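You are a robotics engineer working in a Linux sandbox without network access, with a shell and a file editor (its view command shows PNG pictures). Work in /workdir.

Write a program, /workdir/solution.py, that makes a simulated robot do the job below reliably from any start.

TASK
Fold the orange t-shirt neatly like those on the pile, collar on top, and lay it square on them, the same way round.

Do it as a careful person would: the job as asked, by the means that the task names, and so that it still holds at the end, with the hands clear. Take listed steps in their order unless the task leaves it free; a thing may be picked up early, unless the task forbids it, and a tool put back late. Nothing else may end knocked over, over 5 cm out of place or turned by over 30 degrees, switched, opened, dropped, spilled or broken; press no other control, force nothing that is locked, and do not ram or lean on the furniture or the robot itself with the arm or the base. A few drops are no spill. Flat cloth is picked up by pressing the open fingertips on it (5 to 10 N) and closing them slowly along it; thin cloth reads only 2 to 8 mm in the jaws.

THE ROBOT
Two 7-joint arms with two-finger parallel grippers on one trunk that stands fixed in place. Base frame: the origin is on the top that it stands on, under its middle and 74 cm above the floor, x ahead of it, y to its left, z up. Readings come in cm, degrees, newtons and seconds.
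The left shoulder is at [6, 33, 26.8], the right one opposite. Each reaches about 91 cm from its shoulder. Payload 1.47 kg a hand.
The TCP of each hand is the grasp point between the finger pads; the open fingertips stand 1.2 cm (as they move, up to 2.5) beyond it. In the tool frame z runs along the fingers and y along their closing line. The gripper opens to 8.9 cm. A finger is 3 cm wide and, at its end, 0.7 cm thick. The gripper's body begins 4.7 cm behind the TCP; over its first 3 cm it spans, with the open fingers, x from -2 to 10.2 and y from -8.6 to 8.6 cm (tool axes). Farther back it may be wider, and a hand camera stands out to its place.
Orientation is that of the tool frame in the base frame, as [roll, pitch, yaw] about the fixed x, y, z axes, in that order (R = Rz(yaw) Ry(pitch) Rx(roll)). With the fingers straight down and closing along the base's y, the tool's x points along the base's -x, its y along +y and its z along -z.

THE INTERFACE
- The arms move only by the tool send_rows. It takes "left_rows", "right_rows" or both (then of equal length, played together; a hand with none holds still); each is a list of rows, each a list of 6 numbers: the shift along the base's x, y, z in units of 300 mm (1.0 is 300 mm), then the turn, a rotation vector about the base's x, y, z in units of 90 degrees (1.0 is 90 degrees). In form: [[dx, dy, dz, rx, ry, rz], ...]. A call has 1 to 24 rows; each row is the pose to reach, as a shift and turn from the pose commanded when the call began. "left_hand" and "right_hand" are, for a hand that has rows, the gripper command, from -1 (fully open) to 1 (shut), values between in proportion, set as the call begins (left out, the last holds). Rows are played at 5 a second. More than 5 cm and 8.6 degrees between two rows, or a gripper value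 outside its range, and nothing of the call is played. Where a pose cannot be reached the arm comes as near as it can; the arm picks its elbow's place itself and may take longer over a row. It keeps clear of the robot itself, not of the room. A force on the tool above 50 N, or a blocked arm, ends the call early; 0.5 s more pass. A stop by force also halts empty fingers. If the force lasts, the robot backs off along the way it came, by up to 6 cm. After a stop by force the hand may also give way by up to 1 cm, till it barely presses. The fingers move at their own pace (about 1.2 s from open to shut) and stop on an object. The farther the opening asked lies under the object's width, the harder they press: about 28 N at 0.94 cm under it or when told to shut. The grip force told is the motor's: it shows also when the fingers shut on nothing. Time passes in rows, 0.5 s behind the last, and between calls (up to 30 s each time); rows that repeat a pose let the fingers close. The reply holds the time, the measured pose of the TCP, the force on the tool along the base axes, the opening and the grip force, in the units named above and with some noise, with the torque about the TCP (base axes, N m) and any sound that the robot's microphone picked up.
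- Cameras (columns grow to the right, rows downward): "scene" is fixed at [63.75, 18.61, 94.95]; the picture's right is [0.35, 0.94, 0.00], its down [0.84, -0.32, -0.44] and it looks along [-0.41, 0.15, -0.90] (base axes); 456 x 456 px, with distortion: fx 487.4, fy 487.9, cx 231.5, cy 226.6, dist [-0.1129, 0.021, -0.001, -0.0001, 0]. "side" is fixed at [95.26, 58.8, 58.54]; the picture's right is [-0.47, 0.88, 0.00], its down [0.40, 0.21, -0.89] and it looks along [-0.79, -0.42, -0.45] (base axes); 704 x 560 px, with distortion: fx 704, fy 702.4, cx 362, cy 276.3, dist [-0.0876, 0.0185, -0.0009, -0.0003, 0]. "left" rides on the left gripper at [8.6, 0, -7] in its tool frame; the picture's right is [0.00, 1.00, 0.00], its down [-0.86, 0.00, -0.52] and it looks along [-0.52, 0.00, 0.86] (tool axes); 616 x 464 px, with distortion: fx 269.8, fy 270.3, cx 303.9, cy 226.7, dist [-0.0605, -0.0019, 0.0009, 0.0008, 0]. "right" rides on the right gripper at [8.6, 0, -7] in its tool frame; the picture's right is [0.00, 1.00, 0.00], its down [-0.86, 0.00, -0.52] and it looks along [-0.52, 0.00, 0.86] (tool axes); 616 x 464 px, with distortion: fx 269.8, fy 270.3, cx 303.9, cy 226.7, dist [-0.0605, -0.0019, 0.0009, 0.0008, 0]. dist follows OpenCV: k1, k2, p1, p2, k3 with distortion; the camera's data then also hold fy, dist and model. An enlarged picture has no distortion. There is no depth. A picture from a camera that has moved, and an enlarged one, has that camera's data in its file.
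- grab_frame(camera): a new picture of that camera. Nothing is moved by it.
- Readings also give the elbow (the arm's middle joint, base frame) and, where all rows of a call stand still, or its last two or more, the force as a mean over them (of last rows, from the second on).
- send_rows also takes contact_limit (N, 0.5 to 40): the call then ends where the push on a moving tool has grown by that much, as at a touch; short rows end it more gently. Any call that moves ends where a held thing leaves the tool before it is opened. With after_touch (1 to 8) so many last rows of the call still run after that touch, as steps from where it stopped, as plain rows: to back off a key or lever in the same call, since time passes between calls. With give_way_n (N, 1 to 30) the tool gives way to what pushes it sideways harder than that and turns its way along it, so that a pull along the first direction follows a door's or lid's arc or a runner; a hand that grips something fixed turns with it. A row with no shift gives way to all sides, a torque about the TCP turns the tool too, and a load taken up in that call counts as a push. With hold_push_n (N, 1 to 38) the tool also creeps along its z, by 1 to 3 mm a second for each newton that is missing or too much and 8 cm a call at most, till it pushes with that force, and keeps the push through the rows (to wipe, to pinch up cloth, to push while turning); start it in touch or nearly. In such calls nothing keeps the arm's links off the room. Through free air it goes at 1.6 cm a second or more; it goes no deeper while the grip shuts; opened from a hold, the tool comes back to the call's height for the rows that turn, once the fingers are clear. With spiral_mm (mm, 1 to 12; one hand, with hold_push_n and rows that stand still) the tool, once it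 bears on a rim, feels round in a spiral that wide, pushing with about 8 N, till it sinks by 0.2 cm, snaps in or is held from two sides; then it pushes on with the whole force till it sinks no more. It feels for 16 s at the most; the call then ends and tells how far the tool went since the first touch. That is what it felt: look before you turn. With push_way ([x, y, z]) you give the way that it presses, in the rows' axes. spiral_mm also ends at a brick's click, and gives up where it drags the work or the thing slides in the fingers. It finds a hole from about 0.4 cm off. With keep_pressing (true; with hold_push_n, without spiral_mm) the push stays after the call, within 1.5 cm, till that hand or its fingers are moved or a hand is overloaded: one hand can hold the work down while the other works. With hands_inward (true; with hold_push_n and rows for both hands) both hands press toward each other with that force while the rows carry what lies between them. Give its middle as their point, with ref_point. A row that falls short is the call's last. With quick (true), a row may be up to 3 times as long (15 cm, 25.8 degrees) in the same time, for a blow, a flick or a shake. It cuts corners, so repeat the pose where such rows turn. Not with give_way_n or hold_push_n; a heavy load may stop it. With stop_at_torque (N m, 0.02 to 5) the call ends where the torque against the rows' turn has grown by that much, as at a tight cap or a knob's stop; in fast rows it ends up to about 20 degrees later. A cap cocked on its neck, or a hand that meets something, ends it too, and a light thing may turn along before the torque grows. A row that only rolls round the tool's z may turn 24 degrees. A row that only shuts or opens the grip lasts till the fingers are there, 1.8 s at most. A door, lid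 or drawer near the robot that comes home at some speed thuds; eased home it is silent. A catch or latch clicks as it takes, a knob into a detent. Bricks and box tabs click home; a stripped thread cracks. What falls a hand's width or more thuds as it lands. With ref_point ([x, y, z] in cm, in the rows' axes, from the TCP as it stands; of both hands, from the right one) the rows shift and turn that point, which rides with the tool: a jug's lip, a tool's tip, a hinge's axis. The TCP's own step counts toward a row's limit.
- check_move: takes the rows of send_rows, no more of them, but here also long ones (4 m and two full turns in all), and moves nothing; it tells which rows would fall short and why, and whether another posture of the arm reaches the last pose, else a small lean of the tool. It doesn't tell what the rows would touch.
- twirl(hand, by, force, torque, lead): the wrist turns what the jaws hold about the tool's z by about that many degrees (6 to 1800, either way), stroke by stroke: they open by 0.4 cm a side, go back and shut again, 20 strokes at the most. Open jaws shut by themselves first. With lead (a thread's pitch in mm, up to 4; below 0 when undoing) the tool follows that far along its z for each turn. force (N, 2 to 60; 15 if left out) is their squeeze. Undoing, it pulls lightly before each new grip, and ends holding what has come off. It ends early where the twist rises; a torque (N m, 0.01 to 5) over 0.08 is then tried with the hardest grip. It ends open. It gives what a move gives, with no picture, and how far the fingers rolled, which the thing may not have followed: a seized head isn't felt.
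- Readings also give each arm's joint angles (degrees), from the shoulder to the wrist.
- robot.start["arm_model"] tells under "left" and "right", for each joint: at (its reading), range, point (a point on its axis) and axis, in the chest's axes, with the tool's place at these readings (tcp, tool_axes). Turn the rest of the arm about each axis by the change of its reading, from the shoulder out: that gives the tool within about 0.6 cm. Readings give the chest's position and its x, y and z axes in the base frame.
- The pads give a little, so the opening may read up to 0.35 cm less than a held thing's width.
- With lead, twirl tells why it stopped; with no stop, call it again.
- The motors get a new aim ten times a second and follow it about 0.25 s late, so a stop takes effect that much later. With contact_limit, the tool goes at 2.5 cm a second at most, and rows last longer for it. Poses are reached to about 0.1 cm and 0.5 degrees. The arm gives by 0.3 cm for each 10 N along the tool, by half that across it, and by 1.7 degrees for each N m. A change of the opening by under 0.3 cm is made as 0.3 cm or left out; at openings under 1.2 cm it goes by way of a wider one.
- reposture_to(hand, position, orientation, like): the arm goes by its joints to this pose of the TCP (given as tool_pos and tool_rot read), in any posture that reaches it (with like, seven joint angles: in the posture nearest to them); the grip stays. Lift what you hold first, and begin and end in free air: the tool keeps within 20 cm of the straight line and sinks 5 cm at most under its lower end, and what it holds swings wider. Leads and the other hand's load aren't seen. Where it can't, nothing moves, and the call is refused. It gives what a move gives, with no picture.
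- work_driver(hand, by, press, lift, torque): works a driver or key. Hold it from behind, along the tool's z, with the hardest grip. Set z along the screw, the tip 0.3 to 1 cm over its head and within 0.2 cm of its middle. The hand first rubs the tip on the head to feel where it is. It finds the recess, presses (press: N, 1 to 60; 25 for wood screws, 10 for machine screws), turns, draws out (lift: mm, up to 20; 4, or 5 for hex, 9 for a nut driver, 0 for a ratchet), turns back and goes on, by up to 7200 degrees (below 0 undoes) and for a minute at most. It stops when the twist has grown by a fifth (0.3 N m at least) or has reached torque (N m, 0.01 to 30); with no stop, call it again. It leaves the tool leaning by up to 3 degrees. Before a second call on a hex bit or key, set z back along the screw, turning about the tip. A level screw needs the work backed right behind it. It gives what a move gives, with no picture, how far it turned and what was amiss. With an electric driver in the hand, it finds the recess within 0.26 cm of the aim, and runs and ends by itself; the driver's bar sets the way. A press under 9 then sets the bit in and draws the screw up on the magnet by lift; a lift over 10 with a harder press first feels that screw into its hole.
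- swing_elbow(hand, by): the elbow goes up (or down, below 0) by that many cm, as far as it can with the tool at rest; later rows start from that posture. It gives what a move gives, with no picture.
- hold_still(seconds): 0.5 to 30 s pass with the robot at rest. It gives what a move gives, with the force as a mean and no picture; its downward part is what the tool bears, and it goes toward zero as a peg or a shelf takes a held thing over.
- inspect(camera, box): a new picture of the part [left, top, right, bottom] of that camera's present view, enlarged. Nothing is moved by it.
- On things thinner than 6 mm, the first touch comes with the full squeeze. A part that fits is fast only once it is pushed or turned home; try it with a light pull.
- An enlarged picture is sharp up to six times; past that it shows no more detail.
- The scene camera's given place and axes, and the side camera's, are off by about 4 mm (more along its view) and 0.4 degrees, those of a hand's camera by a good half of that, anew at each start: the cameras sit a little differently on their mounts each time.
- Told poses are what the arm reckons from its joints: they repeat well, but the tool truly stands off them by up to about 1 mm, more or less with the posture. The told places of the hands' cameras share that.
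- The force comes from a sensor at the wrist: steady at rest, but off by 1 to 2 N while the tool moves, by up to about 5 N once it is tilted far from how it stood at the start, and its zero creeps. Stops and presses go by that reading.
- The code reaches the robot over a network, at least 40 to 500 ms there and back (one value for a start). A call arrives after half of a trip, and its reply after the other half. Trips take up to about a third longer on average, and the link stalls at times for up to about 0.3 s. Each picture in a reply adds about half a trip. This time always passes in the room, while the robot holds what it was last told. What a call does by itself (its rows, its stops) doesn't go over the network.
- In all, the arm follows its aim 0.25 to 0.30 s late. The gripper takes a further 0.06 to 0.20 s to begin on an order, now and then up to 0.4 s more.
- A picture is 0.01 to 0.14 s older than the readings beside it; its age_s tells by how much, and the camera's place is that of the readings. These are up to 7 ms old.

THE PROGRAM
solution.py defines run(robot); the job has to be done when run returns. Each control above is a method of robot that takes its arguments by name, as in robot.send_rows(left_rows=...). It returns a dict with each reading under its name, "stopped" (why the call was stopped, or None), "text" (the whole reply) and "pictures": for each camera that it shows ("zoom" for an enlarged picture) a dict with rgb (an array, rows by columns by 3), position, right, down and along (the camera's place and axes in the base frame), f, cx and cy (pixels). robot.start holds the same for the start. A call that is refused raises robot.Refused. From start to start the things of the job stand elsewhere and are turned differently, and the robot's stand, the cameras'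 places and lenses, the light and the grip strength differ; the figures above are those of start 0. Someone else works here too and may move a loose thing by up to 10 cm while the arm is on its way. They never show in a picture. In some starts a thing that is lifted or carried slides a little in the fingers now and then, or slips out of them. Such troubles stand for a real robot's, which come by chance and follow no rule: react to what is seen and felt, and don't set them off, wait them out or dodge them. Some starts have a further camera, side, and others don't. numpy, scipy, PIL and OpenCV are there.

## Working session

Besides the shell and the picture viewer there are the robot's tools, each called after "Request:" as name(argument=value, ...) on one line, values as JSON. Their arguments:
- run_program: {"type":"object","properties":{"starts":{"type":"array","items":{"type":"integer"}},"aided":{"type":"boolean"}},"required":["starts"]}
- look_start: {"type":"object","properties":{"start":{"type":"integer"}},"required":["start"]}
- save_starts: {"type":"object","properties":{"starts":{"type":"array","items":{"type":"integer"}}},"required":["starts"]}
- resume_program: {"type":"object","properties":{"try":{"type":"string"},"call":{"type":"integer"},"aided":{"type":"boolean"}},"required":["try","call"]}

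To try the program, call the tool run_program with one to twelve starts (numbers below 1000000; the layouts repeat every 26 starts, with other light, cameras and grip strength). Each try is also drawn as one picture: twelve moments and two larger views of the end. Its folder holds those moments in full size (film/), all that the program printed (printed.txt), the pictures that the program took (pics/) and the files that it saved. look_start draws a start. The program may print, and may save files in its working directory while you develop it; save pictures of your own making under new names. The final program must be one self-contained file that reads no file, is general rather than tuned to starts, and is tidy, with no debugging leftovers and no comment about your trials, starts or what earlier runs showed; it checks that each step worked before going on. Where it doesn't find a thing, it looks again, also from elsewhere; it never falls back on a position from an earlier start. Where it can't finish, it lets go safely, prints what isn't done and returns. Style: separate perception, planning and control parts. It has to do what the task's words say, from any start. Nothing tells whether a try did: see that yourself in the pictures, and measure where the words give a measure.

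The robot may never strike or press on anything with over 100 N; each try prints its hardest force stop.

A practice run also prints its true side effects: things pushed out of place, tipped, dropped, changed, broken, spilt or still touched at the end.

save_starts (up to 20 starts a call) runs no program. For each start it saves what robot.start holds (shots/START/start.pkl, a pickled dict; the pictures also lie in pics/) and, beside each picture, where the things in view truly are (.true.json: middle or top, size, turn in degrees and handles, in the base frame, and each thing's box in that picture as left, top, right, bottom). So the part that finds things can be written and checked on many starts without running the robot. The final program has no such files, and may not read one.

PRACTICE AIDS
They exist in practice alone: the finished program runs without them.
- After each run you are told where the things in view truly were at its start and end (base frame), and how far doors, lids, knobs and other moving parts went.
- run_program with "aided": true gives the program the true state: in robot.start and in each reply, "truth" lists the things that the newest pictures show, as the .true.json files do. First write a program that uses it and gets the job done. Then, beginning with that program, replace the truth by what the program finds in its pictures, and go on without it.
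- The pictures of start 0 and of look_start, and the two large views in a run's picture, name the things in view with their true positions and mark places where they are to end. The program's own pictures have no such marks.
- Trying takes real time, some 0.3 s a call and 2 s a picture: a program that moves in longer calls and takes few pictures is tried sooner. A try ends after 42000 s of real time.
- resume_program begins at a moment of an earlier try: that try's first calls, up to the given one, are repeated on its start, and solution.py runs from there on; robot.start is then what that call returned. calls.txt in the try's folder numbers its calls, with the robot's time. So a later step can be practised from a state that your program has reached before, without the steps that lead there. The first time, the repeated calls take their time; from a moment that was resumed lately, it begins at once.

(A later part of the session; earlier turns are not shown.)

```bash
cd /workdir; cat dev/world.py; cat dev/cloth.py
```

```text
"""Local stand-in for the robot: own cloth model, kinematic arms, simple pictures."""
import sys,pickle,json,glob,os,time,numpy as np,cv2
sys.path.insert(0,'/workdir/dev')
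from cloth import *
from kin import Arm,Rot
S2=2**.5
EU,EV,EZ=np.array([1,-1,0])/S2,np.array([1,1,0])/S2,np.array([0,0,1.])
TAB=np.stack([EU,EV,EZ],1)
def UV(u,v,z=0): return u*EU+v*EV+z*EZ
def ext(w): return 2.5-1.3*(w/8.9)**2
def rz(a): return Rot.from_euler('z',a,degrees=True).as_matrix()
def texture():
    s=10; T=[]
    P=lambda p:np.round((np.array(p,float)+[40,2])*s).astype(np.int32)
    for layer in(1,-1):
        im=np.full((70*s,80*s,3),(205,125,45),np.uint8); d=(150,88,30)
        for m in(1,-1):
            M=lambda p:(m*p[0],p[1])
            cv2.line(im,P(M(SH)),P(M(PIT)),d,4); cv2.line(im,P(M((TIP[0]-1.8,TIP[1]-.8))),P(M((LOW[0]-1.8,LOW[1]-.6))),d,3)
        cv2.line(im,P((-HW,LEN-2)),P((HW,LEN-2)),d,3); cv2.polylines(im,[P(neck(7.5 if layer>0 else 2.2,20)*1.15+[0,.6])],False,d,5)
        if layer>0:
            cv2.circle(im,P((0,20.7)),31,(230,215,170),-1)
            for y in(25.5,27.7,29.9): x=np.linspace(-7,7,40); cv2.polylines(im,[P(np.c_[x,y+.5*np.sin(x*1.4)])],False,(70,80,100),7)
        T.append(im)
    return np.array(T)
TEX=texture()
def boxmesh(c,R,h):
    V=np.array([[x,y,z] for x in(-1,1) for y in(-1,1) for z in(-1,1)])*h@np.asarray(R).T+c
    return V,np.array([[0,1,3],[0,3,2],[4,6,7],[4,7,5],[0,4,5],[0,5,1],[2,3,7],[2,7,6],[0,2,6],[0,6,4],[1,5,7],[1,7,3]])
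def tube(a,b,r,n=10):
    d=(b-a)/(np.linalg.norm(b-a)+1e-9); e=np.cross(d,[.3,.5,.81]); e/=np.linalg.norm(e)+1e-9; f=np.cross(d,e); t=np.arange(n)*2*np.pi/n; ring=r*(np.outer(np.cos(t),e)+np.outer(np.sin(t),f))
    V=np.vstack([a+ring,b+ring,a-d*r*.5,b+d*r*.5]); i=np.arange(n); j=(i+1)%n
    return V,np.vstack([np.c_[i,j,i+n],np.c_[j,j+n,i+n],np.c_[i,j,i*0+2*n],np.c_[i+n,j+n,i*0+2*n+1]])
def gridmesh(u0,u1,v0,v1,z,st=8):
    us=np.linspace(u0,u1,int((u1-u0)/st)+2); vs=np.linspace(v0,v1,int((v1-v0)/st)+2); V=np.array([UV(u,v,z) for u in us for v in vs]); m=len(vs)
    i=np.array([a*m+b for a in range(len(us)-1) for b in range(m-1)]); return V,np.vstack([np.c_[i,i+1,i+m],np.c_[i+1,i+m+1,i+m]])
class Hand: pass
class Sim:
    class Refused(Exception): pass
    def __init__(s,k=0,mut=.6,mup=.7,net=.2,arms=True,quiet=False,**cl):
        s.k=k; s.start=pickle.load(open(f'/workdir/shots/{k}/start.pkl','rb')); s.c=Cloth(**cl); s.t=0; s.net=net; s.mut,s.mup=mut,mup; s.film=[]; s.arms=arms; s.quiet=quiet; s.every=0; s.nextf=0; s.warned=set()
        th=[t for f in glob.glob(f'/workdir/shots/{k}/pics/*.true.json') for t in json.load(open(f))['things']]
        s.pile=([t for t in th if 'folded' in t['name'] and t['centre'][2]>2] or [dict(name='folded t-shirt',centre=[60,48,2.9],yaw=45.,size=[28.6,37.2,2])])[0]; s.heap=[t for t in th if 'orange' in t['name']][0]
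        s.pc=np.array([*s.pile['centre'][:2],0.]); s.pR=rz(s.pile['yaw']); s.H={}; s.cams={n:{a:b for a,b in p.items() if a!='rgb'} for n,p in s.start['pictures'].items()}
        for h in('left','right'):
            H=s.H[h]=Hand(); H.arm=Arm(s.start,h); H.q=np.radians(s.start[h+'_joint angles']); H.p=np.array(s.start[h+'_tool_pos'],float); H.R=Rot.from_euler('xyz',s.start[h+'_tool_rot'],degrees=True).as_matrix()
            H.cp,H.cR=H.p.copy(),H.R.copy(); H.w=H.cw=8.9; H.pin=None; H.wait=0; H.P=H.arm.fk(H.q)[2]; H.touch=0
    # ---- states
    def flat(s,collar,az,up=1):
        "collar: place of the pattern origin; az: direction hem->collar"
        U=s.c.U; e=np.array([np.cos(np.radians(az)),np.sin(np.radians(az)),0]); r=np.cross(e,EZ)*up
        s.c.X[:,:3]=collar+np.outer(U[:,0],r)-np.outer(U[:,1],e)+np.outer(.4+.12*U[:,2]*up,EZ); s.c.V[:]=0; s.c.since=1e9
    def pt(s,x,y): return s.c.X[s.c.at(x,y),:3].astype(float)
    def put(s,h,p,R,w=None):
        H=s.H[h]; H.p=H.cp=np.array(p,float); H.R=H.cR=R.copy(); a=H.arm; az=np.arctan2(p[1]-a.pt[0][1],p[0]-a.pt[0][0]); rest=np.array([-a.side*az,0,0,1.6,0,1.4,0]); H.q,_,_,H.P=a.ik(H.p,R,rest,rest)
        if w is not None: H.w=H.cw=w
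    # ---- physics
    def colliders(s):
        Z=np.zeros(3); I=np.eye(3)
        B=[(UV(-4.5,40,-3.5),TAB,(38.9,67,1.12),2.5,s.mut,Z),(s.pc+[0,0,0],s.pR,(12.4,16.7,1.9),2.12,s.mup,Z),(UV(0,0,0),I,(0,0,4),5.5,.3,Z),(UV(0,0,40),I,(0,0,40),2,.3,Z),((6,33,10),I,(0,0,22),5.5,.3,Z),((6,-33,10),I,(0,0,22),5.5,.3,Z),((0,0,-80),I,(300,300,3),3,.6,Z)]
        for H in s.H.values(): B.append((H.p-H.R[:,2]*17,H.R,(0.5,2.5,7),4,.2,H.v))
        return B
    def close_on(s,H):
        X=s.c.X[:,:3]; L=(X-H.p)@H.R; e=ext(H.w); m=(np.abs(L[:,0])<1.9)&(np.abs(L[:,1])<H.w/2+.5)&(L[:,2]>-2.5)&(L[:,2]<e+1.0)&(s.c.W>0)
        if m.sum()<1 or (L[m,2]<e+.35).sum()<1: return
        i=np.where(m)[0]; ysp=np.ptp(L[i,1]); zsp=np.ptp(L[i,2]); H.pin=i; H.w0=H.w; H.L0=L[i].copy(); s.c.W[i]=0
        n=H.R[2]; low=np.array([ (X[i][np.hypot(*(L[i,:2]-l[:2]).T)<2.2,2]).min() for l in L[i]]); H.d=np.clip(X[i,2]-low,0,1.2)*.8+.12; H.tent=abs(n[2])>.45
    def pinned(s,H):
        L=H.L0.copy(); f=np.clip((H.w-.6)/(H.w0-.6),0,1)
        if not H.tent: L[:,1]*=f+(1-f)*.2; return L
        h=H.w0/2+.5; y=L[:,1]; a=h-np.abs(y); co=f; si=np.sqrt(1-f*f); sg=np.clip(y/.4,-1,1); b=min(1,(1-f)*4)
        T=np.c_[L[:,0],y*co+sg*H.d*si,ext(H.w)+.2-(a*si+H.d*co+H.d*si*(1-np.abs(sg)))]
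        return L*(1-b)+T*b
    def tick(s,aim,dt=.02):
        for h,H in s.H.items():
            p,R=aim.get(h,(H.cp,H.cR)); k=dt/.13; old=H.p; H.p=H.p+(p-H.p)*k; H.v=(H.p-old)/dt
            if np.abs(R-H.R).max()>1e-5: H.R=Rot.from_rotvec(Rot.from_matrix(R@H.R.T).as_rotvec()*k).as_matrix()@H.R
            H.wait-=dt
            if H.wait<=0 and H.w!=H.cw:
                if H.cw<H.w and H.pin is None and H.w>1.5 and H.cw<1: s.close_on(H)
                lo=.6 if H.pin is not None else 0; w0=H.w; H.w=max(lo,H.w+np.clip(H.cw-H.w,-7.4*dt,7.4*dt))
                if H.pin is not None and H.w>w0 and H.w>1.3: s.c.W[H.pin]=s.c.W0[H.pin]; s.c.V[H.pin]=0; H.pin=None
            if H.pin is not None: s.c.G[H.pin,:3]=np.clip((H.p+s.pinned(H)@H.R.T-s.c.X[H.pin,:3])/dt,-150,150)
        if any(H.pin is not None for H in s.H.values()) or np.abs(s.c.V).max()>.6 or s.t<.3: s.c.boxes(s.colliders()); s.c.run(dt)
        s.t+=dt
        if s.every and s.t>=s.nextf: s.nextf=s.t+s.every; s.snap()
    def wait(s,t):
        for _ in range(round(t/.02)): s.tick({})
    def warn(s,kind,*a):
        if not s.quiet and (kind,int(s.t/3)) not in s.warned: print(f'  ! t={s.t:.1f}',kind,*a); s.warned.add((kind,int(s.t/3)))
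    def body(s,H):
        P=H.P; sh=np.array([*P[0][:2],26.8]); el=P[3]; wr=P[5]; fl=H.p-H.R[:,2]*15
        return [(sh,P[2],6),(P[2],el,5.5),(el,wr,4.5),(wr,P[6],4.5),(P[6],fl,4.5),(fl,H.p-H.R[:,2]*7,5),(H.p-H.R[:,2]*8.5+H.R[:,0]*8.5,H.p-H.R[:,2]*8.5,2.5),(H.p-H.R[:,2]*6,H.p+H.R[:,2]*1,1.6)]
    def check(s):
        pts={}
        for h,H in s.H.items():
            Q=np.array([[*(a+(b-a)*f),r] for a,b,r in s.body(H) for f in(0,.25,.5,.75,1)]); pts[h]=Q
            d=np.hypot(Q[:,0],Q[:,1])-Q[:,3]-np.where(Q[:,2]<16,7,2.5)
            if d.min()<1: s.warn(h+' post',d.min().round(1),d.argmin()//5)
            d=Q[:,:3]@EU+45-Q[:,3]
            if d.min()<1: s.warn(h+' wall',d.min().round(1))
            on=(Q[:-5,:3]@EU<36+Q[:-5,3]); d=np.where(on,Q[:-5,2]-Q[:-5,3],9)
            if d.min()<0: s.warn(h+' table',d.min().round(1),d.argmin()//5)
        A,B=pts['left'],pts['right']; d=np.linalg.norm(A[:,None,:3]-B[None,:,:3],axis=2)-A[:,None,3]-B[None,:,3]
        if d.min()<2: s.warn('arms',d.min().round(1),np.array(np.unravel_index(d.argmin(),d.shape))//5)
    def reply(s,stopped=None,pictures=None):
        r=dict(stopped=stopped,text='',time_s=round(s.t,1),pictures=pictures or {},truth=s.truth())
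        for h,H in s.H.items():
            tip=H.p[2]+min((H.R@[0,y*H.w/2,ext(H.w)])[2] for y in(-1,1)); L=(H.p-s.pc)@s.pR; fl=3.9 if abs(L[0])<14.3 and abs(L[1])<18.6 else 0 if H.p@EU<36 else -99
            X=s.c.X; near=(np.hypot(X[:,0]-H.p[0],X[:,1]-H.p[1])<3)&(s.c.W>0); fl+=.6*near.any()
            r.update({h+'_tool_pos':H.p.round(2).tolist(),h+'_tool_rot':Rot.from_matrix(H.R).as_euler('xyz',degrees=True).round(1).tolist(),h+'_contact_force':[0,0,round(max(0,fl-tip)*25,1)],h+'_torque':[0,0,0],h+'_grip_width':round(float(H.w),2),h+'_finger_force':0,h+'_joint angles':np.degrees(H.q).round(1).tolist(),h+'_elbow':H.P[3].round(2).tolist()})
        return r
    def truth(s):
        X=s.c.X[:,:3].astype(float); r=cv2.boxPoints(cv2.minAreaRect(X[:,:2].astype(np.float32))); f=lambda p:np.round(p,1).tolist()
        return [dict(name='orange t-shirt',centre=f(X.mean(0)),corners=[f(X[np.argmin(np.hypot(*(X[:,:2]-p).T))]) for p in r],top_z=f(X[:,2].max()),own_corners=[f(s.pt(*p)) for p in((-HW,LEN),(HW,LEN),TIP,(-TIP[0],TIP[1]))],lies_open=0,neck=f(s.pt(0,2.2))),s.pile]
    def begin(s):
        s.wait(.4); s.start=dict(s.start); s.start.update(s.reply()); s.start['pictures']={c:s.picture(c) for c in s.cams}; return s
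    def send_rows(s,quick=False,contact_limit=None,hold_push_n=None,**a):
        s.wait(s.net/2); plan={}; stopped=None
        for h,H in s.H.items():
            rows=a.get(h+'_rows')
            if rows is None: continue
            rows=np.array(rows,float); assert 1<=len(rows)<=24; prev=np.zeros(6); L=[(H.cp,H.cR)]; Q=[]; q=H.q
            for r in rows:
                dd=np.linalg.norm((r-prev)[:3])*30; da=np.degrees((Rot.from_rotvec(r[3:]*np.pi/2)*Rot.from_rotvec(prev[3:]*np.pi/2).inv()).magnitude()); prev=r
                if dd>(15 if quick else 5) or da>(25.8 if quick else 8.6): raise s.Refused(f'row too long {dd} {da}')
                p=H.cp+r[:3]*30; R=Rot.from_rotvec(r[3:]*np.pi/2).as_matrix()@H.cR; P=H.P
                if s.arms:
                    q,e,er,P=H.arm.ik(p,R,q,n=10)
                    if e>.5 or er>2: s.warn(h+' short',(TAB.T@p).round(),round(e,1),round(er,1),np.degrees(q).round()); p,R=H.arm.fk(q)[:2]
                L.append((p,R)); Q.append((q,P))
            plan[h]=(L,Q); n=len(rows)
            if a.get(h+'_hand') is not None: H.cw=(1-a[h+'_hand'])/2*8.9; H.wait=.15
        for i in range(n):
            rv={h:Rot.from_matrix(L[i+1][1]@L[i][1].T).as_rotvec() for h,(L,Q) in plan.items()}
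            for k in range(1,11): s.tick({h:(L[i][0]+(L[i+1][0]-L[i][0])*k/10,Rot.from_rotvec(rv[h]*k/10).as_matrix()@L[i][1]) for h,(L,Q) in plan.items()})
            for h,(L,Q) in plan.items(): H=s.H[h]; H.cp,H.cR=L[i+1]; H.q,H.P=Q[i]
            if s.arms: s.check()
        s.wait(.5)
        for _ in range(60):
            if n==1 and any(abs(H.w-max(H.cw,.6*(H.pin is not None)))>.05 for H in s.H.values()): s.wait(.02)
        s.wait(s.net/2); return s.reply(stopped)
    def hold_still(s,seconds): s.wait(seconds); return s.reply()
    def grab_frame(s,camera):
        if camera not in s.cams: raise s.Refused('no camera')
        s.wait(s.net); return s.reply(pictures={camera:s.picture(camera)})
    def inspect(s,camera,box):
        s.wait(s.net); p=s.campose(camera); k=616/(box[2]-box[0]); p.update(f=p['f']*k,fy=p['f']*k,cx=(p['cx']-box[0])*k,cy=(p['cy']-box[1])*k); p['rgb']=s.render(p,616,int((box[3]-box[1])*k),camera); p.pop('dist'); return s.reply(pictures={'zoom':p})
    # ---- pictures
    def campose(s,c):
        p=dict(s.cams[c]); p['dist']=np.zeros(5); p['fy']=p['f']
        if c in s.H: H=s.H[c]; p.update(position=H.p+H.R@[8.6,0,-7],right=H.R[:,1].copy(),down=H.R@[-.8556,0,-.5176],along=H.R@[-.5176,0,.8556])
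        return p
    def picture(s,c):
        p=s.campose(c); p['rgb']=s.render(p,*{'scene':(456,456),'side':(704,560)}.get(c,(616,464)),c); return p
    def render(s,p,w,hh,cam=None,arms=True):
        if not hasattr(s,'fixed'):
            o=np.array([(-14.3,-18.6),(14.3,-18.6),(14.3,15.4),(10.6,16.4),(8.5,18.6),(4,16.8),(0,16.3),(-4,16.8),(-8.5,18.6),(-10.6,16.4),(-14.3,15.4)]); n=len(o); i=np.arange(n); j=(i+1)%n
            V=np.vstack([np.c_[o,np.full(n,3.8)],np.c_[o,np.zeros(n)],[[0,0,3.9]]])@s.pR.T+s.pc
            s.fixed=[(*gridmesh(-45,36,-30,108,0),(200,195,180)),(*gridmesh(-200,300,-200,300,-74,40),(170,150,120)),(V,np.vstack([np.c_[i,j,i*0+2*n],np.c_[i,j,i+n],np.c_[j,j+n,i+n]]),(62,85,115)),(*tube(UV(0,0,0),UV(0,0,5),5.5),(90,90,90)),(*tube(UV(0,0,0),UV(0,0,90),1.8),(50,50,60))]+[(*tube(np.array([6,y,0.]),np.array([6,y,28.]),5.5),(215,210,200)) for y in(33,-33)]
        M=list(s.fixed)
        for h,H in s.H.items():
            for y in(-1,1): M.append((*boxmesh(H.p+H.R@[0,y*(H.w/2+.5),ext(H.w)-3.2],H.R,(1.5,.5,3.2)),(30,30,30))); M.append((*tube(H.p+H.R@[0,y*(H.w/2+1.5),-3.5],H.p+H.R@[0,y*4,-8],1.3),(30,30,30)))
            if arms and h!=cam: M+=[(*tube(a,b,r),(215,210,200)) for a,b,r in s.body(H)[(0 if s.arms else 5):-1]]
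        X=s.c.X[:,:3].astype(float); V=[X]; T=[s.c.T]; C=[np.zeros((len(s.c.T),3))]; n=len(X)
        for v,t,c in M: V.append(v); T.append(t+n); n+=len(v); C.append(np.tile(c,(len(t),1)))
        V=np.vstack(V); T=np.ascontiguousarray(np.vstack(T),np.int32); C=np.vstack(C); d=V-p['position']; z=d@p['along']; z=np.where(z>1,z,-1)
        Q=v4(np.c_[np.clip(p['f']*(d@p['right'])/z+p['cx'],-3e4,3e4),np.clip(p['f']*(d@p['down'])/z+p['cy'],-3e4,3e4),1/z]); Z=np.zeros(w*hh,np.float32); ID=np.full(w*hh,-1,np.int32); BC=np.zeros((w*hh,4),np.float32)
        raster(Q,T,len(T),w,hh,Z,ID,BC); N=np.cross(V[T[:,1]]-V[T[:,0]],V[T[:,2]]-V[T[:,0]]); N/=np.linalg.norm(N,axis=1)[:,None]+1e-9; N*=-np.sign((N*d[T[:,0]]).sum(1))[:,None]
        sh=.55+.5*np.clip(N@np.array([.35,-.3,.88]),-.3,1); col=C[ID]; m=(ID>=0)&(ID<len(s.c.T)); uv=(s.c.U[s.c.T[ID[m]],:2]*BC[m,:3,None]).sum(1)
        col[m]=TEX[(s.c.lay[ID[m]]<0)*1,np.clip((uv[:,1]+2)*10,0,699).astype(int),np.clip((uv[:,0]+40)*10,0,799).astype(int)]
        Zi=(1/np.maximum(Z,1e-3)).reshape(hh,w); ao=np.clip(1-.35*np.clip(Zi-cv2.GaussianBlur(np.minimum(Zi,cv2.erode(Zi,np.ones((7,7)))+4),(0,0),2)-0,0,1),.5,1) if cam is None else np.ones_like(Zi)
        col=col*(sh[ID]*np.where(m,ao.ravel(),1))[:,None]; col[ID<0]=(150,140,115); return np.clip(col,0,255).astype(np.uint8).reshape(hh,w,3)
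    def view(s,eye,at,f,w,h,up=EZ,arms=False):
        a=(at-eye)/np.linalg.norm(at-eye); r=np.cross(a,up); r/=np.linalg.norm(r); return s.render(dict(position=eye,along=a,right=r,down=np.cross(a,r),f=f,cx=w/2,cy=h/2),w,h,arms=arms)
    def snap(s,label='',eye=(120,-10,75),top=True):
        ims=[s.view(UV(*eye),UV(12,45,14),420,400,300)]
        if top: ims.append(s.view(UV(12,48,600),UV(12,48,0),600*3.6,400,300,-EU))
        im=np.vstack(ims); cv2.putText(im,f'{s.t:.1f} {label}',(4,14),0,.5,(0,0,255),1); s.film.append(im)
    def sheet(s,f='/workdir/out/a.png',cols=5): sheet(s.film,f,cols)
    def score(s):
        "edges of the shirt in the pile's frame, as offsets from the pile's edges"
        L=(s.c.X[:,:3]-s.pc)@s.pR; g=np.zeros((600,600),np.uint8)
        for t in np.round(L[s.c.T][:,:,:2]*5+300).astype(np.int32): cv2.fillConvexPoly(g,t,1)
        ys,xs=np.nonzero(g); x,y=(xs-300)/5,(ys-300)/5; (c,(a,b),an)=cv2.minAreaRect(np.c_[x,y].astype(np.float32)); an=(an+45)%90-45
        return dict(x=(round(x.min()+14.3,1),round(x.max()-14.3,1)),y=(round(y.min()+18.6,1),round(y.max()-18.6,1)),size=(round(min(a,b),1),round(max(a,b),1)),ang=round(an,1),fill=round(g.sum()/25/a/b,3),neck=((s.pt(0,2.2)-s.pc)@s.pR).round(1).tolist(),top=round(float(L[:,2].max()),1))
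def sheet(ims,f='/workdir/out/a.png',cols=5):
    ims=list(ims)
    while len(ims)%cols: ims.append(ims[0]*0)
    cv2.imwrite(f,np.vstack([np.hstack(ims[i:i+cols]) for i in range(0,len(ims),cols)])[:,:,::-1])
import numpy as np,sys
sys.path.insert(0,'/workdir/dev')
from jit import jit
from scipy.spatial import Delaunay
import cv2
K=64
@jit
def rebuild(X:'V',n:int,T:'I',nt:int,rad:float,head:'I',nxt:'I',cell:'I',cnt:'I',L:'I',S:'F',cnt0:'I',L0:'I',S0:'F',X0:'V'):
    for i in range(8192): head[i]=-1
    for i in range(n):
        p=X[i]*0.45; c=int(p.x)*73856+int(p.y)*1934+int(p.z)*83; c=(int(p.x)*461+int(p.y)*31+int(p.z)*2477)&8191
        nxt[i]=head[c]; head[c]=i; cnt[i]=0; X0[i]=X[i]; cell[i]=-1
    for t in range(nt):
        ia=T[3*t]; ib=T[3*t+1]; ic=T[3*t+2]; a=X[ia]; b=X[ib]; cc=X[ic]
        lo=(min(min(a,b),cc)-rad)*0.45; hi=(max(max(a,b),cc)+rad)*0.45
        e1=b-a; e2=cc-a; N=cross(e1,e2); nn=dot(N,N)+1e-9; g1=cross(e2,N)/nn; g2=cross(N,e1)/nn; N=N/sqrt(nn); g0=-g1-g2
        m0=-rad*0.8*sqrt(dot(g0,g0)); m1=-rad*0.8*sqrt(dot(g1,g1)); m2=-rad*0.8*sqrt(dot(g2,g2))
        for x in range(int(lo.x),int(hi.x)+1):
            for y in range(int(lo.y),int(hi.y)+1):
                for z in range(int(lo.z),int(hi.z)+1):
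                    i=head[(x*461+y*31+z*2477)&8191]
                    for _ in range(1000):
                        if i<0: break
                        j=i; i=nxt[i]; r=X[j]-a; d=dot(r,N)
                        if abs(d)>rad: continue
                        b1=dot(r,g1); b2=dot(r,g2)
                        if b1<m1 or b2<m2 or 1.0-b1-b2<m0 or j==ia or j==ib or j==ic or cell[j]==t or cnt[j]>=64: continue
                        cell[j]=t; sg=1.0
                        if d<0.0: sg=-1.0
                        for k in range(j*64,j*64+cnt0[j]):
                            if L0[k]==t:
                                sg=S0[k]; break
                        k=j*64+cnt[j]; L[k]=t; S[k]=sg; cnt[j]+=1
@jit
def steps(ns:int,X:'V',P:'V',V:'V',W:'F',n:int,E:'I',R:'F',ne:int,B:'I',BK:'F',nb:int,Fb:'V',T:'I',nt:int,TG:'V',cnt:'I',L:'I',S:'F',X0:'V',G:'V',BX:'V',nbx:int,dt:float,h:float,mu:float,damp:float,lim:float,air:float,bf:float,TH:'F'):
    for st in range(ns):
        if (st&1)==0:
            for i in range(n): Fb[i]=vec(0.0,0.0,0.0)
            for k in range(nb):
                i0=B[4*k]; i1=B[4*k+1]; i2=B[4*k+2]; i3=B[4*k+3]
                x0=X[i0]; e=X[i1]-x0; a=X[i2]-x0; b=X[i3]-x0
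                n1=cross(e,a); n2=cross(b,e); q1=dot(n1,n1)+1e-6; q2=dot(n2,n2)+1e-6; ee=dot(e,e); le=sqrt(ee); iq=1.0/sqrt(q1*q2)
                c=dot(n1,n2)*iq; sn=dot(cross(n2,n1),e)*iq/le
                ac=abs(c); th=sqrt(max(1.0-ac,0.0))*(1.5707288+ac*(ac*(0.074261-0.0187293*ac)-0.2121144))
                if c<0.0: th=3.14159265-th
                if sn<0.0: th=-th
                if ac>0.97 and c>0.0: th=sn
                ts=TH[k]; ts=min(max(ts,th-bf),th+bf); TH[k]=ts
                f=-BK[k]*(th+2.0*(th-ts))*le; u1=n1*(f/q1); u2=n2*(f/q2); t1=dot(a,e)/ee; t2=dot(b,e)/ee
                if c<-0.995:
                    u1=u1*0.0; u2=u2*0.0
                w=u1*t1+u2*t2
                Fb[i2]+=u1; Fb[i3]+=u2; Fb[i1]-=w; Fb[i0]-=u1+u2-w
        for i in range(n):
            x=X[i]; P[i]=x
            if W[i]>0.0:
                v=V[i]; v=v+(Fb[i]*W[i]+vec(0.0,0.0,-981.0)-v*(damp+air*sqrt(dot(v,v))))*dt; X[i]=x+v*dt
            else: X[i]=x+G[i]*dt
        for it in range(2):
            for k in range(ne):
                i0=E[2*k]; i1=E[2*k+1]; w0=W[i0]; w1=W[i1]; a=X[i0]; b=X[i1]; e=b-a
                le=sqrt(dot(e,e))+1e-9; f=(le-R[2*k])*R[2*k+1]/(le*(w0+w1+1e-9)); e=e*f
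                X[i0]=a+e*w0; X[i1]=b-e*w1
        for t in range(nt):
            a=X[T[3*t]]; e1=X[T[3*t+1]]-a; e2=X[T[3*t+2]]-a; N=cross(e1,e2); q1=1.0/(dot(N,N)+1e-9)
            TG[4*t]=N*sqrt(q1); TG[4*t+1]=cross(e2,N)*q1; TG[4*t+2]=cross(N,e1)*q1; TG[4*t+3]=a
        for i in range(n):
            x=X[i]
            for k in range(i*64,i*64+cnt[i]):
                t=4*L[k]; r=x-TG[t+3]; N=TG[t]; d=dot(r,N)*S[k]
                if d>h: continue
                b1=dot(r,TG[t+1]); b2=dot(r,TG[t+2]); b0=1.0-b1-b2
                if min(min(b1,b2),b0)<-0.06 or d<-0.6:
                    if d<0.0 and (min(min(b1,b2),b0)<-0.2 or d<-0.6): S[k]=-S[k]
                    continue
                t=3*L[k]; i0=T[t]; i1=T[t+1]; i2=T[t+2]; y=X[i0]*b0+X[i1]*b1+X[i2]*b2; N=N*S[k]; d=min(h-dot(x-y,N),0.03)
                if d<=0.0: continue
                r=x-P[i]-(y-P[i0]*b0-P[i1]*b1-P[i2]*b2); r=r-N*dot(r,N); le=sqrt(dot(r,r))+1e-12
                w0=W[i0]*b0; w1=W[i1]*b1; w2=W[i2]*b2; e=(N*d-r*min(1.0,mu*d/le))/(W[i]+w0*b0+w1*b1+w2*b2+0.05)
                x+=e*W[i]; X[i0]-=e*w0; X[i1]-=e*w1; X[i2]-=e*w2
            X[i]=x
        mv=0.0
        for i in range(n):
            x=X[i]
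            if W[i]>0.0:
                for k in range(nbx):
                    r=x-BX[7*k]; m=BX[7*k+5]
                    if dot(r,r)>m.z: continue
                    a=vec(dot(r,BX[7*k+1]),dot(r,BX[7*k+2]),dot(r,BX[7*k+3])); b=BX[7*k+4]; e=a-min(max(a,-b),b); le=sqrt(dot(e,e))
                    if le<m.x and le>1e-6:
                        N=(BX[7*k+1]*e.x+BX[7*k+2]*e.y+BX[7*k+3]*e.z)/le; d=min(m.x-le,0.15)
                        r=x-P[i]-BX[7*k+6]*dt; r=r-N*dot(r,N); le=sqrt(dot(r,r))+1e-12; x+=N*d-r*min(1.0,m.y*d/le)
                X[i]=x
            V[i]=(x-P[i])/dt; r=x-X0[i]; mv=max(mv,dot(r,r))
        for k in range(nbx): BX[7*k]+=BX[7*k+6]*dt
        if mv>lim*lim and (st&1)==1: return st+1
    return ns
@jit
def raster(Q:'V',T:'I',nt:int,w:int,hh:int,Z:'F',ID:'I',BC:'V'):
    for t in range(nt):
        a=Q[T[3*t]]; b=Q[T[3*t+1]]; c=Q[T[3*t+2]]; lo=min(min(a,b),c); hi=max(max(a,b),c)
        if lo.z<=0.0: continue
        e=b-a; f=c-a; ar=e.x*f.y-e.y*f.x
        if abs(ar)<1e-6: continue
        for y in range(max(0,int(lo.y)),min(hh,int(hi.y)+2)):
            for x in range(max(0,int(lo.x)),min(w,int(hi.x)+2)):
                px=x-a.x; py=y-a.y; b1=(px*f.y-py*f.x)/ar; b2=(e.x*py-e.y*px)/ar; b0=1.0-b1-b2
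                if min(min(b1,b2),b0)<-0.001: continue
                z=a.z*b0+b.z*b1+c.z*b2; k=y*w+x
                if z>Z[k]:
                    Z[k]=z; ID[k]=t; BC[k]=vec(b0*a.z,b1*b.z,b2*c.z)/z
def v4(a): a=np.asarray(a,np.float32); return np.ascontiguousarray(np.concatenate([a,np.zeros(a.shape[:-1]+(1,),np.float32)],-1))
# pattern: x across (wearer's left +), y from the high shoulder point downward
HW,LEN=23.9,64.5
TIP,LOW,PIT,HPS,SH=(35.8,12.0),(28.7,25.8),(HW,24.6),(8.7,0.0),(20.5,4.6)
def neck(depth,n): a=np.linspace(0,np.pi,n); return np.c_[-HPS[0]*np.cos(a),depth*np.sin(a)**.85]
def shirt(sp=2.1,seed=0):
    def seg(a,b): n=max(1,round(np.hypot(a[0]-b[0],a[1]-b[1])/sp)); return np.linspace(a,b,n+1)
    rng=np.random.default_rng(seed); verts=[];key={};tris=[];lay=[]
    for layer,depth in((1,7.5),(-1,2.2)):
        ring=[];sewn=[]
        def add(P,s):
            for k,p in enumerate(P[:-1]): ring.append(p); sewn.append(s or k==0)
        m=lambda p:(-p[0],p[1])
        add(neck(depth,13 if depth>4 else 10),False)
        for a,b,s in((HPS,SH,1),(SH,TIP,1),(TIP,LOW,0),(LOW,PIT,1),(PIT,(HW,LEN),1),((HW,LEN),(-HW,LEN),0),((-HW,LEN),m(PIT),1),(m(PIT),m(LOW),1),(m(LOW),m(TIP),0),(m(TIP),m(SH),1),(m(SH),m(HPS),1)): add(seg(a,b),s)
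        ring=np.array(ring); cn=ring.astype(np.float32)
        g=[(x+(j%2)*sp/2,y) for j,y in enumerate(np.arange(LEN-sp*.9,0,-sp*.89)) for x in np.arange(-20*sp,20*sp,sp)]; g=np.array(g)+rng.normal(0,.17,(len(g),2))
        g=np.array([p for p in g if cv2.pointPolygonTest(cn,tuple(map(float,p)),True)>sp*.55]); P=np.vstack([ring,g])
        for it in range(4):
            D=Delaunay(P).simplices; D=np.array([t for t in D if cv2.pointPolygonTest(cn,tuple(map(float,P[t].mean(0))),True)>.15])
            if it==3: break
            acc=np.zeros_like(P); c=np.zeros(len(P))
            for a in range(3): np.add.at(acc,D[:,a],P[D].mean(1)); np.add.at(c,D[:,a],1)
            near=np.array([i>=len(ring) and cv2.pointPolygonTest(cn,tuple(map(float,P[i])),True)<sp*1.8 for i in range(len(P))]); P[near]=(acc/c[:,None])[near]
        idx=[]
        for i,p in enumerate(P):
            s=i<len(ring) and sewn[i]; k=(round(p[0],2),round(p[1],2)) if s else (layer,i,0)
            if k not in key: key[k]=len(verts); verts.append([p[0],p[1],0 if s else layer])
            idx.append(key[k])
        e1=P[D[:,1]]-P[D[:,0]]; e2=P[D[:,2]]-P[D[:,0]]; fl=(e1[:,0]*e2[:,1]-e1[:,1]*e2[:,0])*layer>0; D[fl]=D[fl][:,::-1]
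        tris+=np.array(idx)[D].tolist(); lay+=[layer]*len(D)
    return np.array(verts),np.array(tris,np.int32),np.array(lay)
class Cloth:
    def __init__(s,c=1.9,mu=.5,h=.22,dt=1e-3,damp=1.5,air=.02,bf=0.0,soft=.5,seed=0):
        s.U,s.T,s.lay=shirt(seed=seed); s.n=n=len(s.U); U=s.U[:,:2]; T=s.T; s.mu,s.h,s.dt,s.damp,s.air,s.bf=mu,h,dt,damp,air,bf
        e1=U[T[:,1]]-U[T[:,0]]; e2=U[T[:,2]]-U[T[:,0]]; A=np.abs(e1[:,0]*e2[:,1]-e1[:,1]*e2[:,0])/2
        m=np.zeros(n); np.add.at(m,T.ravel(),np.repeat(A/3,3)); m=np.maximum(m,.6*np.median(m)); m0=np.median(m); s.W0=(m0/m).astype(np.float32); s.W=s.W0.copy()
        ed={}
        for t,tri in enumerate(T):
            for a in range(3): i,j,k=tri[a],tri[(a+1)%3],tri[(a+2)%3]; ed.setdefault((min(i,j),max(i,j)),[]).append((t,i,j,k))
        E=np.array(list(ed)); E=E[np.random.default_rng(1).permutation(len(E))]; s.E=np.ascontiguousarray(E,np.int32)
        s.R=np.c_[np.linalg.norm(U[E[:,0]]-U[E[:,1]],axis=1),np.full(len(E),soft)].astype(np.float32); B=[];BK=[]
        for (i,j),f in ed.items():
            if len(f)==2 and s.lay[f[0][0]]==s.lay[f[1][0]]:
                B.append([f[0][1],f[0][2],f[0][3],f[1][3]]); BK.append(981*c**3*((U[i]-U[j])**2).sum()/(A[f[0][0]]+A[f[1][0]])/m0)
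        s.B=np.array(B,np.int32); s.BK=np.minimum(np.array(BK,np.float32),2*np.median(BK)).astype(np.float32); s.TH=np.zeros(len(B),np.float32)
        z=lambda k=n:np.zeros((k,4),np.float32); s.X,s.P,s.V,s.Fb,s.X0,s.G=z(),z(),z(),z(),z(),z(); s.TG=z(4*len(T))
        s.lists=[[np.zeros(n,np.int32),np.zeros(n*K,np.int32),np.zeros(n*K,np.float32)] for _ in(0,1)]; s.tmp=[np.zeros(8192,np.int32),np.zeros(n,np.int32),np.zeros(n,np.int32)]
        s.BX=z(7); s.nbx=0; s.since=1e9
    def boxes(s,bs):
        "(centre,axes,half,radius,mu,velocity): rounded boxes"
        s.BX=v4([r for c,R,hf,rad,mu,v in bs for r in(c,*np.asarray(R).T,hf,(rad,mu,(np.linalg.norm(hf)+rad)**2),v)]); s.nbx=len(bs)
    def run(s,t):
        ns=round(t/s.dt)
        while ns>0:
            if s.since>1e8 or np.abs(s.X-s.X0).max()>.2:
                s.lists.reverse(); rebuild(s.X,s.n,s.T,len(s.T),s.h+.55,*s.tmp,*s.lists[0],*s.lists[1],s.X0); s.since=0
            ns-=steps(ns,s.X,s.P,s.V,s.W,s.n,s.E,s.R,len(s.E),s.B,s.BK,len(s.B),s.Fb,s.T,len(s.T),s.TG,*s.lists[0],s.X0,s.G,s.BX,s.nbx,s.dt,s.h,s.mu,s.damp,.4,s.air,s.bf,s.TH)
    def at(s,x,y): return int(np.argmin((s.U[:,0]-x)**2+(s.U[:,1]-y)**2+.01*s.U[:,2]))
if __name__=='__main__':
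    import time
    c=Cloth(); print(c.n,len(c.T)); c.X[:,:3]=np.c_[c.U[:,0],-c.U[:,1],.4+.12*c.U[:,2]]
    c.boxes([((0,0,-5),np.eye(3),(200,200,3.1),2,.6,(0,0,0))])
    t=time.time(); c.run(.5); print(time.time()-t,c.X[:,2].min(),c.X[:,2].max(),np.abs(c.V).max(),c.lists[0][0].mean())
    i=np.argsort(np.hypot(c.U[:,0]-33,c.U[:,1]-13))[:5]; c.W[i]=0; c.G[i,2]=30
    for k in range(6): t=time.time(); c.run(.5); print(time.time()-t,c.X[:,2].min(),c.X[:,2].max(),np.abs(c.V).max(),c.lists[0][0].mean(),(np.linalg.norm(c.X[c.E[:,0]]-c.X[c.E[:,1]],axis=1)/c.R[:,0]).max())
```

```bash
cd /workdir; ls runs/005_start0 runs/005_start0/pics runs/005_start0/film; cat runs/005_start0/log.txt | cut -c1-220 | head -80; cat dev/e3.py
```

```text
runs/005_start0:
calls.txt
film
film.png
log.txt
pics
printed.txt
solution.py

runs/005_start0/film:
00_0s.png
01_6s.png
02_13s.png
03_13s.png
04_14s.png
05_25s.png
06_29s.png
07_33s.png
08_39s.png
09_39s.png
10_39s.png
11_40s.png

runs/005_start0/pics:
000_left.json
000_left.png
000_right.json
000_right.png
000_scene.json
000_scene.png
000_side.json
000_side.png
004_left.json
004_left.png
012_right.json
012_right.png
013_scene.json
013_scene.png
014_side.json
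014_side.png
016_right.json
016_right.png
022_side.json
022_side.png
023_scene.json
023_scene.png
024_right.json
024_right.png
025_left.json
025_left.png
027_side.json
027_side.png
028_scene.json
028_scene.png
033_left.json
033_left.png
034_right.json
034_right.png
035_scene.json
035_scene.png
036_side.json
036_side.png
037_zoom.json
037_zoom.png
038_zoom.json
038_zoom.png
[1] go t=2.3 real=9 stop=None
    L[45.95, 24.06, 30.97] F[-0.1, 0.2, 0.0] w8.88 q[-17, -15, 26, 118, 7, 76, 29]
    R[34.47, -22.41, 40.11] F[-0.1, 0.0, 0.0] w8.88 q[14, -31, 5, 117, 2, 94, -30]
    own [[44.0, 19.1, 0.1], [38.3, 29.2, 1.8], [48.1, 15.4, 0.1], [20.0, 16.0, 0.1]] neck [33.9, 37.6, 1.3] open 0.18 top 8.3
[2] go t=3.2 real=12 stop=None
    L[45.46, 19.51, 29.99] F[-0.2, -0.1, 0.0] w8.88 q[-12, -14, 27, 118, 6, 74, 13]
    R[32.01, -24.98, 39.97] F[0.3, 0.1, 0.2] w8.88 q[9, -38, 5, 121, 3, 96, -17]
    own [[44.0, 19.1, 0.1], [38.3, 29.2, 1.8], [48.1, 15.4, 0.1], [20.0, 16.0, 0.1]] neck [33.9, 37.6, 1.3] open 0.18 top 8.3
[3] go t=4.2 real=16 stop=None
    L[45.53, 14.42, 11.12] F[-0.5, 0.3, -0.2] w8.88 q[-8, 5, 33, 133, -4, 43, 28]
    R[32.0, -24.99, 39.98] F[0.1, 0.0, -0.3] w8.88 q[9, -38, 5, 121, 3, 96, -17]
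    own [[44.0, 19.1, 0.1], [38.3, 29.2, 1.8], [48.1, 15.4, 0.1], [20.0, 16.0, 0.1]] neck [33.9, 37.6, 1.3] open 0.18 top 8.3
[5] go t=5.6 real=57 stop=None
    L[45.73, 14.59, 2.32] F[1.4, 1.5, 7.2] w8.95 q[-7, 19, 30, 135, -20, 30, 40]
    R[32.01, -24.99, 39.99] F[0.0, 0.0, -0.2] w8.88 q[9, -38, 5, 121, 3, 96, -17]
    own [[44.0, 19.1, 0.1], [38.5, 29.1, 1.8], [48.1, 15.3, 0.1], [20.0, 16.0, 0.1]] neck [33.9, 37.6, 1.2] open 0.18 top 7.1
[6] still t=6.7 real=114 stop=None
    L[45.68, 14.57, 2.34] F[1.6, 1.2, 6.2] w8.95 q[-7, 19, 30, 135, -20, 30, 40]
    R[32.01, -24.99, 39.99] F[0.0, 0.1, -0.2] w8.88 q[9, -38, 5, 121, 3, 96, -17]
    own [[44.0, 19.1, 0.1], [38.5, 29.1, 1.8], [48.1, 15.3, 0.1], [20.0, 16.0, 0.1]] neck [33.9, 37.6, 1.2] open 0.18 top 7.0
[7] still t=10.3 real=337 stop=None
    L[45.67, 14.61, 3.0] F[-0.3, 2.1, 6.4] w0.65 q[-8, 18, 31, 136, -18, 30, 39]
    R[32.01, -24.99, 39.99] F[0.0, 0.1, -0.2] w8.88 q[9, -38, 5, 121, 3, 96, -17]
    own [[44.0, 19.0, 0.1], [40.4, 28.3, 2.6], [48.8, 14.9, 0.1], [20.0, 16.0, 0.1]] neck [34.0, 37.6, 1.2] open 0.18 top 7.0
[8] go t=12.8 real=465 stop=None
    L[45.3, 14.5, 55.75] F[0.0, 0.2, -2.1] w0.6 q[-15, -30, 24, 100, 22, 74, 35]
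    R[32.01, -24.99, 39.98] F[0.1, 0.0, -0.1] w8.88 q[9, -38, 5, 121, 3, 96, -17]
    own [[45.1, 19.1, 0.2], [41.0, 13.1, 7.6], [49.2, 13.6, 54.8], [24.6, 19.1, 2.3]] neck [52.9, 16.9, 20.4] open 0.12 top 57.5
[9] go t=14.0 real=516 stop=None
    L[45.26, 14.42, 55.8] F[-0.3, 0.4, -1.0] w0.6 q[-15, -30, 24, 100, 22, 73, 35]
    R[19.85, 5.82, 30.0] F[-0.1, 0.7, -1.0] w8.88 q[34, -39, 32, 144, 31, 46, -23]
    own [[45.1, 19.1, 0.2], [39.5, 14.2, 7.8], [49.2, 13.6, 54.9], [24.8, 19.2, 2.4]] neck [53.4, 15.8, 20.5] open 0.11 top 57.6
[13] go t=16.4 real=616 stop=None
    L[45.28, 14.45, 55.77] F[-0.1, 0.2, -1.1] w0.6 q[-15, -30, 24, 100, 22, 73, 35]
    R[27.37, 19.0, 11.04] F[0.4, 0.4, -0.1] w8.88 q[-66, -38, 125, 102, 36, 59, 52]
    own [[45.1, 19.1, 0.2], [39.7, 14.1, 7.7], [49.3, 13.6, 54.9], [24.8, 19.2, 2.5]] neck [53.6, 16.0, 20.5] open 0.12 top 57.6
[15] go t=17.8 real=673 stop=None
    L[45.29, 14.47, 55.78] F[-0.1, 0.1, -1.1] w0.6 q[-15, -30, 24, 100, 22, 73, 35]
    R[27.22, 18.9, 1.95] F[0.2, 0.2, 0.1] w8.88 q[-72, -46, 133, 104, 44, 50, 46]
    own [[45.1, 19.1, 0.2], [39.9, 14.2, 7.7], [49.3, 13.6, 54.9], [25.4, 19.9, 2.2]] neck [54.0, 15.5, 20.6] open 0.12 top 57.6
[16] still t=18.9 real=715 stop=None
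    L[45.29, 14.47, 55.77] F[-0.1, 0.1, -1.1] w0.6 q[-15, -30, 24, 100, 22, 73, 35]
    R[27.21, 18.88, 1.55] F[0.2, 0.1, 2.7] w8.88 q[-72, -47, 133, 104, 44, 49, 46]
    own [[45.1, 19.1, 0.2], [39.9, 14.2, 7.7], [49.3, 13.6, 54.9], [25.4, 19.8, 2.2]] neck [53.9, 15.5, 20.6] open 0.12 top 57.6
[17] still t=24.9 real=993 stop=None
    L[45.29, 14.47, 55.78] F[-0.3, 0.1, -1.0] w0.6 q[-15, -30, 24, 100, 22, 73, 35]
    R[27.38, 18.84, 2.8] F[-0.3, -2.4, 5.9] w0.65 q[-71, -46, 132, 104, 44, 50, 47]
    own [[45.1, 19.1, 0.2], [39.7, 14.9, 7.7], [49.3, 13.6, 54.9], [26.2, 19.1, 2.3]] neck [54.1, 15.8, 20.6] open 0.1 top 57.6
[18] go t=28.4 real=1146 stop=None
    L[78.52, 20.47, 45.97] F[-0.5, -0.1, -0.5] w0.6 q[-14, 22, 31, 77, -19, 34, 65]
    R[37.31, -20.53, 45.66] F[0.7, 0.3, -0.8] w0.6 q[-71, 59, 146, 110, -45, 109, 22]
    own [[44.9, -4.3, 0.2], [81.0, 16.0, -2.7], [82.8, 20.9, 45.8], [36.3, -21.1, 44.9]] neck [59.1, 3.1, 27.7] open 0.13 top 48.0
half spans 34.72002304146701 37.50066666074085 hem 41.195752208207104
[23] go t=33.1 real=1334 stop=None
    L[50.18, 53.04, 7.71] F[1.4, -1.4, 2.3] w0.55 q[-66, 21, 43, 124, -21, 42, 36]
    R[9.22, 12.01, 3.98] F[0.3, 0.1, -0.3] w0.6 q[15, 48, 73, 128, -60, 55, 82]
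    own [[47.2, -8.6, -12.4], [78.8, 23.9, -7.2], [52.8, 53.7, 5.2], [8.0, 11.1, 3.6]] neck [41.8, 23.4, 0.2] open 0.57 top 8.1
[26] still t=35.8 real=1421 stop=None
    L[50.23, 52.99, 7.7] F[0.2, 0.2, 0.2] w5.95 q[-66, 21, 43, 124, -21, 42, 36]
    R[9.17, 12.04, 3.98] F[0.1, -0.2, 0.1] w5.95 q[16, 48, 73, 128, -60, 55, 82]
    own [[47.1, -8.6, -12.5], [78.9, 24.1, -7.3], [54.0, 53.4, 5.6], [6.3, 12.7, 0.5]] neck [41.8, 23.4, 0.2] open 0.58 top 8.7
[27] go t=36.8 real=1438 stop=None
    L[50.13, 53.07, 21.52] F[-0.2, 0.4, 0.0] w5.95 q[-73, 5, 50, 115, -5, 61, 24]
    R[9.21, 12.05, 17.99] F[0.4, 0.1, 0.0] w5.95 q[2, 42, 96, 122, -45, 70, 74]
    own [[47.1, -8.6, -12.5], [78.9, 24.1, -7.3], [53.9, 53.4, 5.6], [6.3, 12.7, 0.5]] neck [41.8, 23.4, 0.2] open 0.58 top 8.7
[28] go t=39.1 real=1444 stop=None
    L[43.9, 38.17, 50.02] F[0.3, 0.5, 0.4] w8.88 q[-51, -32, 19, 107, 33, 88, -55]
    R[21.96, -14.9, 50.0] F[0.2, 0.2, -0.5] w8.83 q[-42, 73, 166, 117, -46, 116, 44]
    own [[47.1, -8.6, -12.5], [78.9, 24.1, -7.3], [53.9, 53.4, 5.6], [6.3, 12.7, 0.5]] neck [41.8, 23.4, 0.2] open 0.58 top 8.7
KEYS={0:37.73,3:36.28,5:42.75,13:39.66,25:35.9,2:38.61}
def pinch(b,h,p,yaw,w,mode,z0=0.5):
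    R=down(yaw); P=lambda z:np.array([p[0],p[1],z])
    b.travel(**{h:(P(11),R)},grips={h:cmd(w)})
    b.grab(h)
    if mode=='push':
        b.go(**{h:(P(ext(w)+z0+.5),R)})
        b.still([h],2,hold_push_n=6)
        b.still([h],3,{h:1},hold_push_n=6)
    else:
        b.go(**{h:(P(ext(w)+z0),R)})
        b.go(**{h:[(P(ext(w)+z0),R)]+[(P(ext(w*f)+z0),R) for f in(.8,.6,.4,.2,0)]},grips={h:1})
def run(robot):
    b=Bot(robot); k=[s for s,x in KEYS.items() if abs(x-robot.start['left_tool_pos'][0])<.03][0]
    T=b.truth; A=np.array(T['own_corners'][2]); C=np.array(T['centre'])
    rot=azim(A-C)-azim([48.1-34.5,15.4-21.6]); Z=Rot.from_euler('z',rot,degrees=True).as_matrix()
    pA=C+Z@np.array([45.5-34.5,14.5-21.6,0]); 
    b.travel(left=(np.array([pA[0],pA[1]+5,30]),down(rot)),right=(np.array([32,-25,40.]),down(30)))
    pinch(b,'left',pA,rot,{0:8.9,3:6,5:6,13:8.9,25:5,2:6}[k],{0:'push',3:'push',5:'pos',13:'pos',25:'pos',2:'push'}[k],z0=.4)
    B=np.array(b.truth['own_corners'][3]); away=unit((pA-B)*[1,1,0])
    top={0:pA+[0,0,56],3:pA+8*away+[0,0,50],5:UV(22,62,48),13:UV(20,68,42),25:UV(24,60,52),2:UV(20,45,48)}[k]; top[2]=min(top[2],56)
    RL=lean(down(rot+25),radial(b,'left',top),35)
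    b.go(left=[(np.array([pA[0],pA[1],22]),None),(top,RL)],step=7,quick=True)
    B=np.array(b.truth['own_corners'][3]); N=np.array(b.truth['neck'])
    look=np.array([B[0],B[1],0])+hvec(radial(b,'right',B))*-14+[0,0,30]
    b.travel(right=(look,tilted(radial(b,'right',B),28)))
    b.grab('right'); b.grab('scene'); b.grab('side')
    B=np.array(b.truth['own_corners'][3]); N=np.array(b.truth['neck']); ax=unit((N-B)*[1,1,0])
    pB=B+2.5*ax; yB=yaw_for(b,'right',pB,azim(ax))
    pinch(b,'right',pB,yB,{0:8.9,3:6,5:6,13:8.9,25:5,2:6}[k],{0:'push',3:'push',5:'pos',13:'pos',25:'pos',2:'push'}[k],z0=.25)
    yR=yB+wrap(45-azim(ax)); span=58
    v0={0:12,3:12,5:10,13:12,25:12,2:0}[k]
    pl,pr=UV(41,v0+span,46),UV(41,v0,46)
    RL=lean(down(45),radial(b,'left',pl),50); RR=lean(down(yR),radial(b,'right',pr),15)
    b.go(left=[(None,None),(pl,RL)],right=[(np.array([pB[0],pB[1],30]),None),(pr,RR)],step=7,quick=True,hold=3)
    b.grab('side'); b.grab('scene'); b.grab('right'); b.grab('left')
    if k in(3,13):
        d=np.array([0,0,9.]); b.go(left=[(pl+d,RL),(pl-d,RL),(pl+d,RL),(pl-d,RL),(pl,RL)],right=[(pr+d,RR),(pr-d,RR),(pr+d,RR),(pr-d,RR),(pr,RR)],step=14,quick=True,hold=2); b.grab('side')
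    T=b.truth; o=np.array(T['own_corners']); N=np.array(T['neck'])
    b.log('half spans',np.linalg.norm(o[2]-N),np.linalg.norm(o[3]-N),'hem',np.linalg.norm(o[0]-o[1]))
    ue={0:-2,3:-2,5:3,13:-6,25:0,2:16}[k]; zl=7.5
    RL2=lean(down(45),radial(b,'left',pl),30); dv=3 if ue<5 else 0
    b.go(left=[(UV(34,v0+span,22),RL),(UV(20,v0+span+dv,14),RL2),(UV(ue,v0+span+dv,zl),down(45))],right=[(UV(34,v0,22),down(yR)),(UV(20,v0+dv,12),down(yR)),(UV(ue,v0+dv,4),down(yR))],step=4.5)
    b.grab('side'); b.grab('scene')
    b.still(['left','right'],1,{'left':cmd(6),'right':cmd(6)})
    b.go(left=(b.pos('left')+[0,0,14],None),right=(b.pos('right')+[0,0,14],None),step=8,quick=True)
    b.travel(left=(UV(4,58,50),tilted(-25,28)),right=(UV(26,5,50),tilted(60,28)),grips={'left':-1,'right':-1})
    b.grab('left'); b.grab('right'); b.grab('scene'); b.grab('side')
    b.take(robot.inspect(camera='right',box=[130,0,490,270]),'grab')
    b.take(robot.inspect(camera='left',box=[200,0,616,312]),'grab')
```

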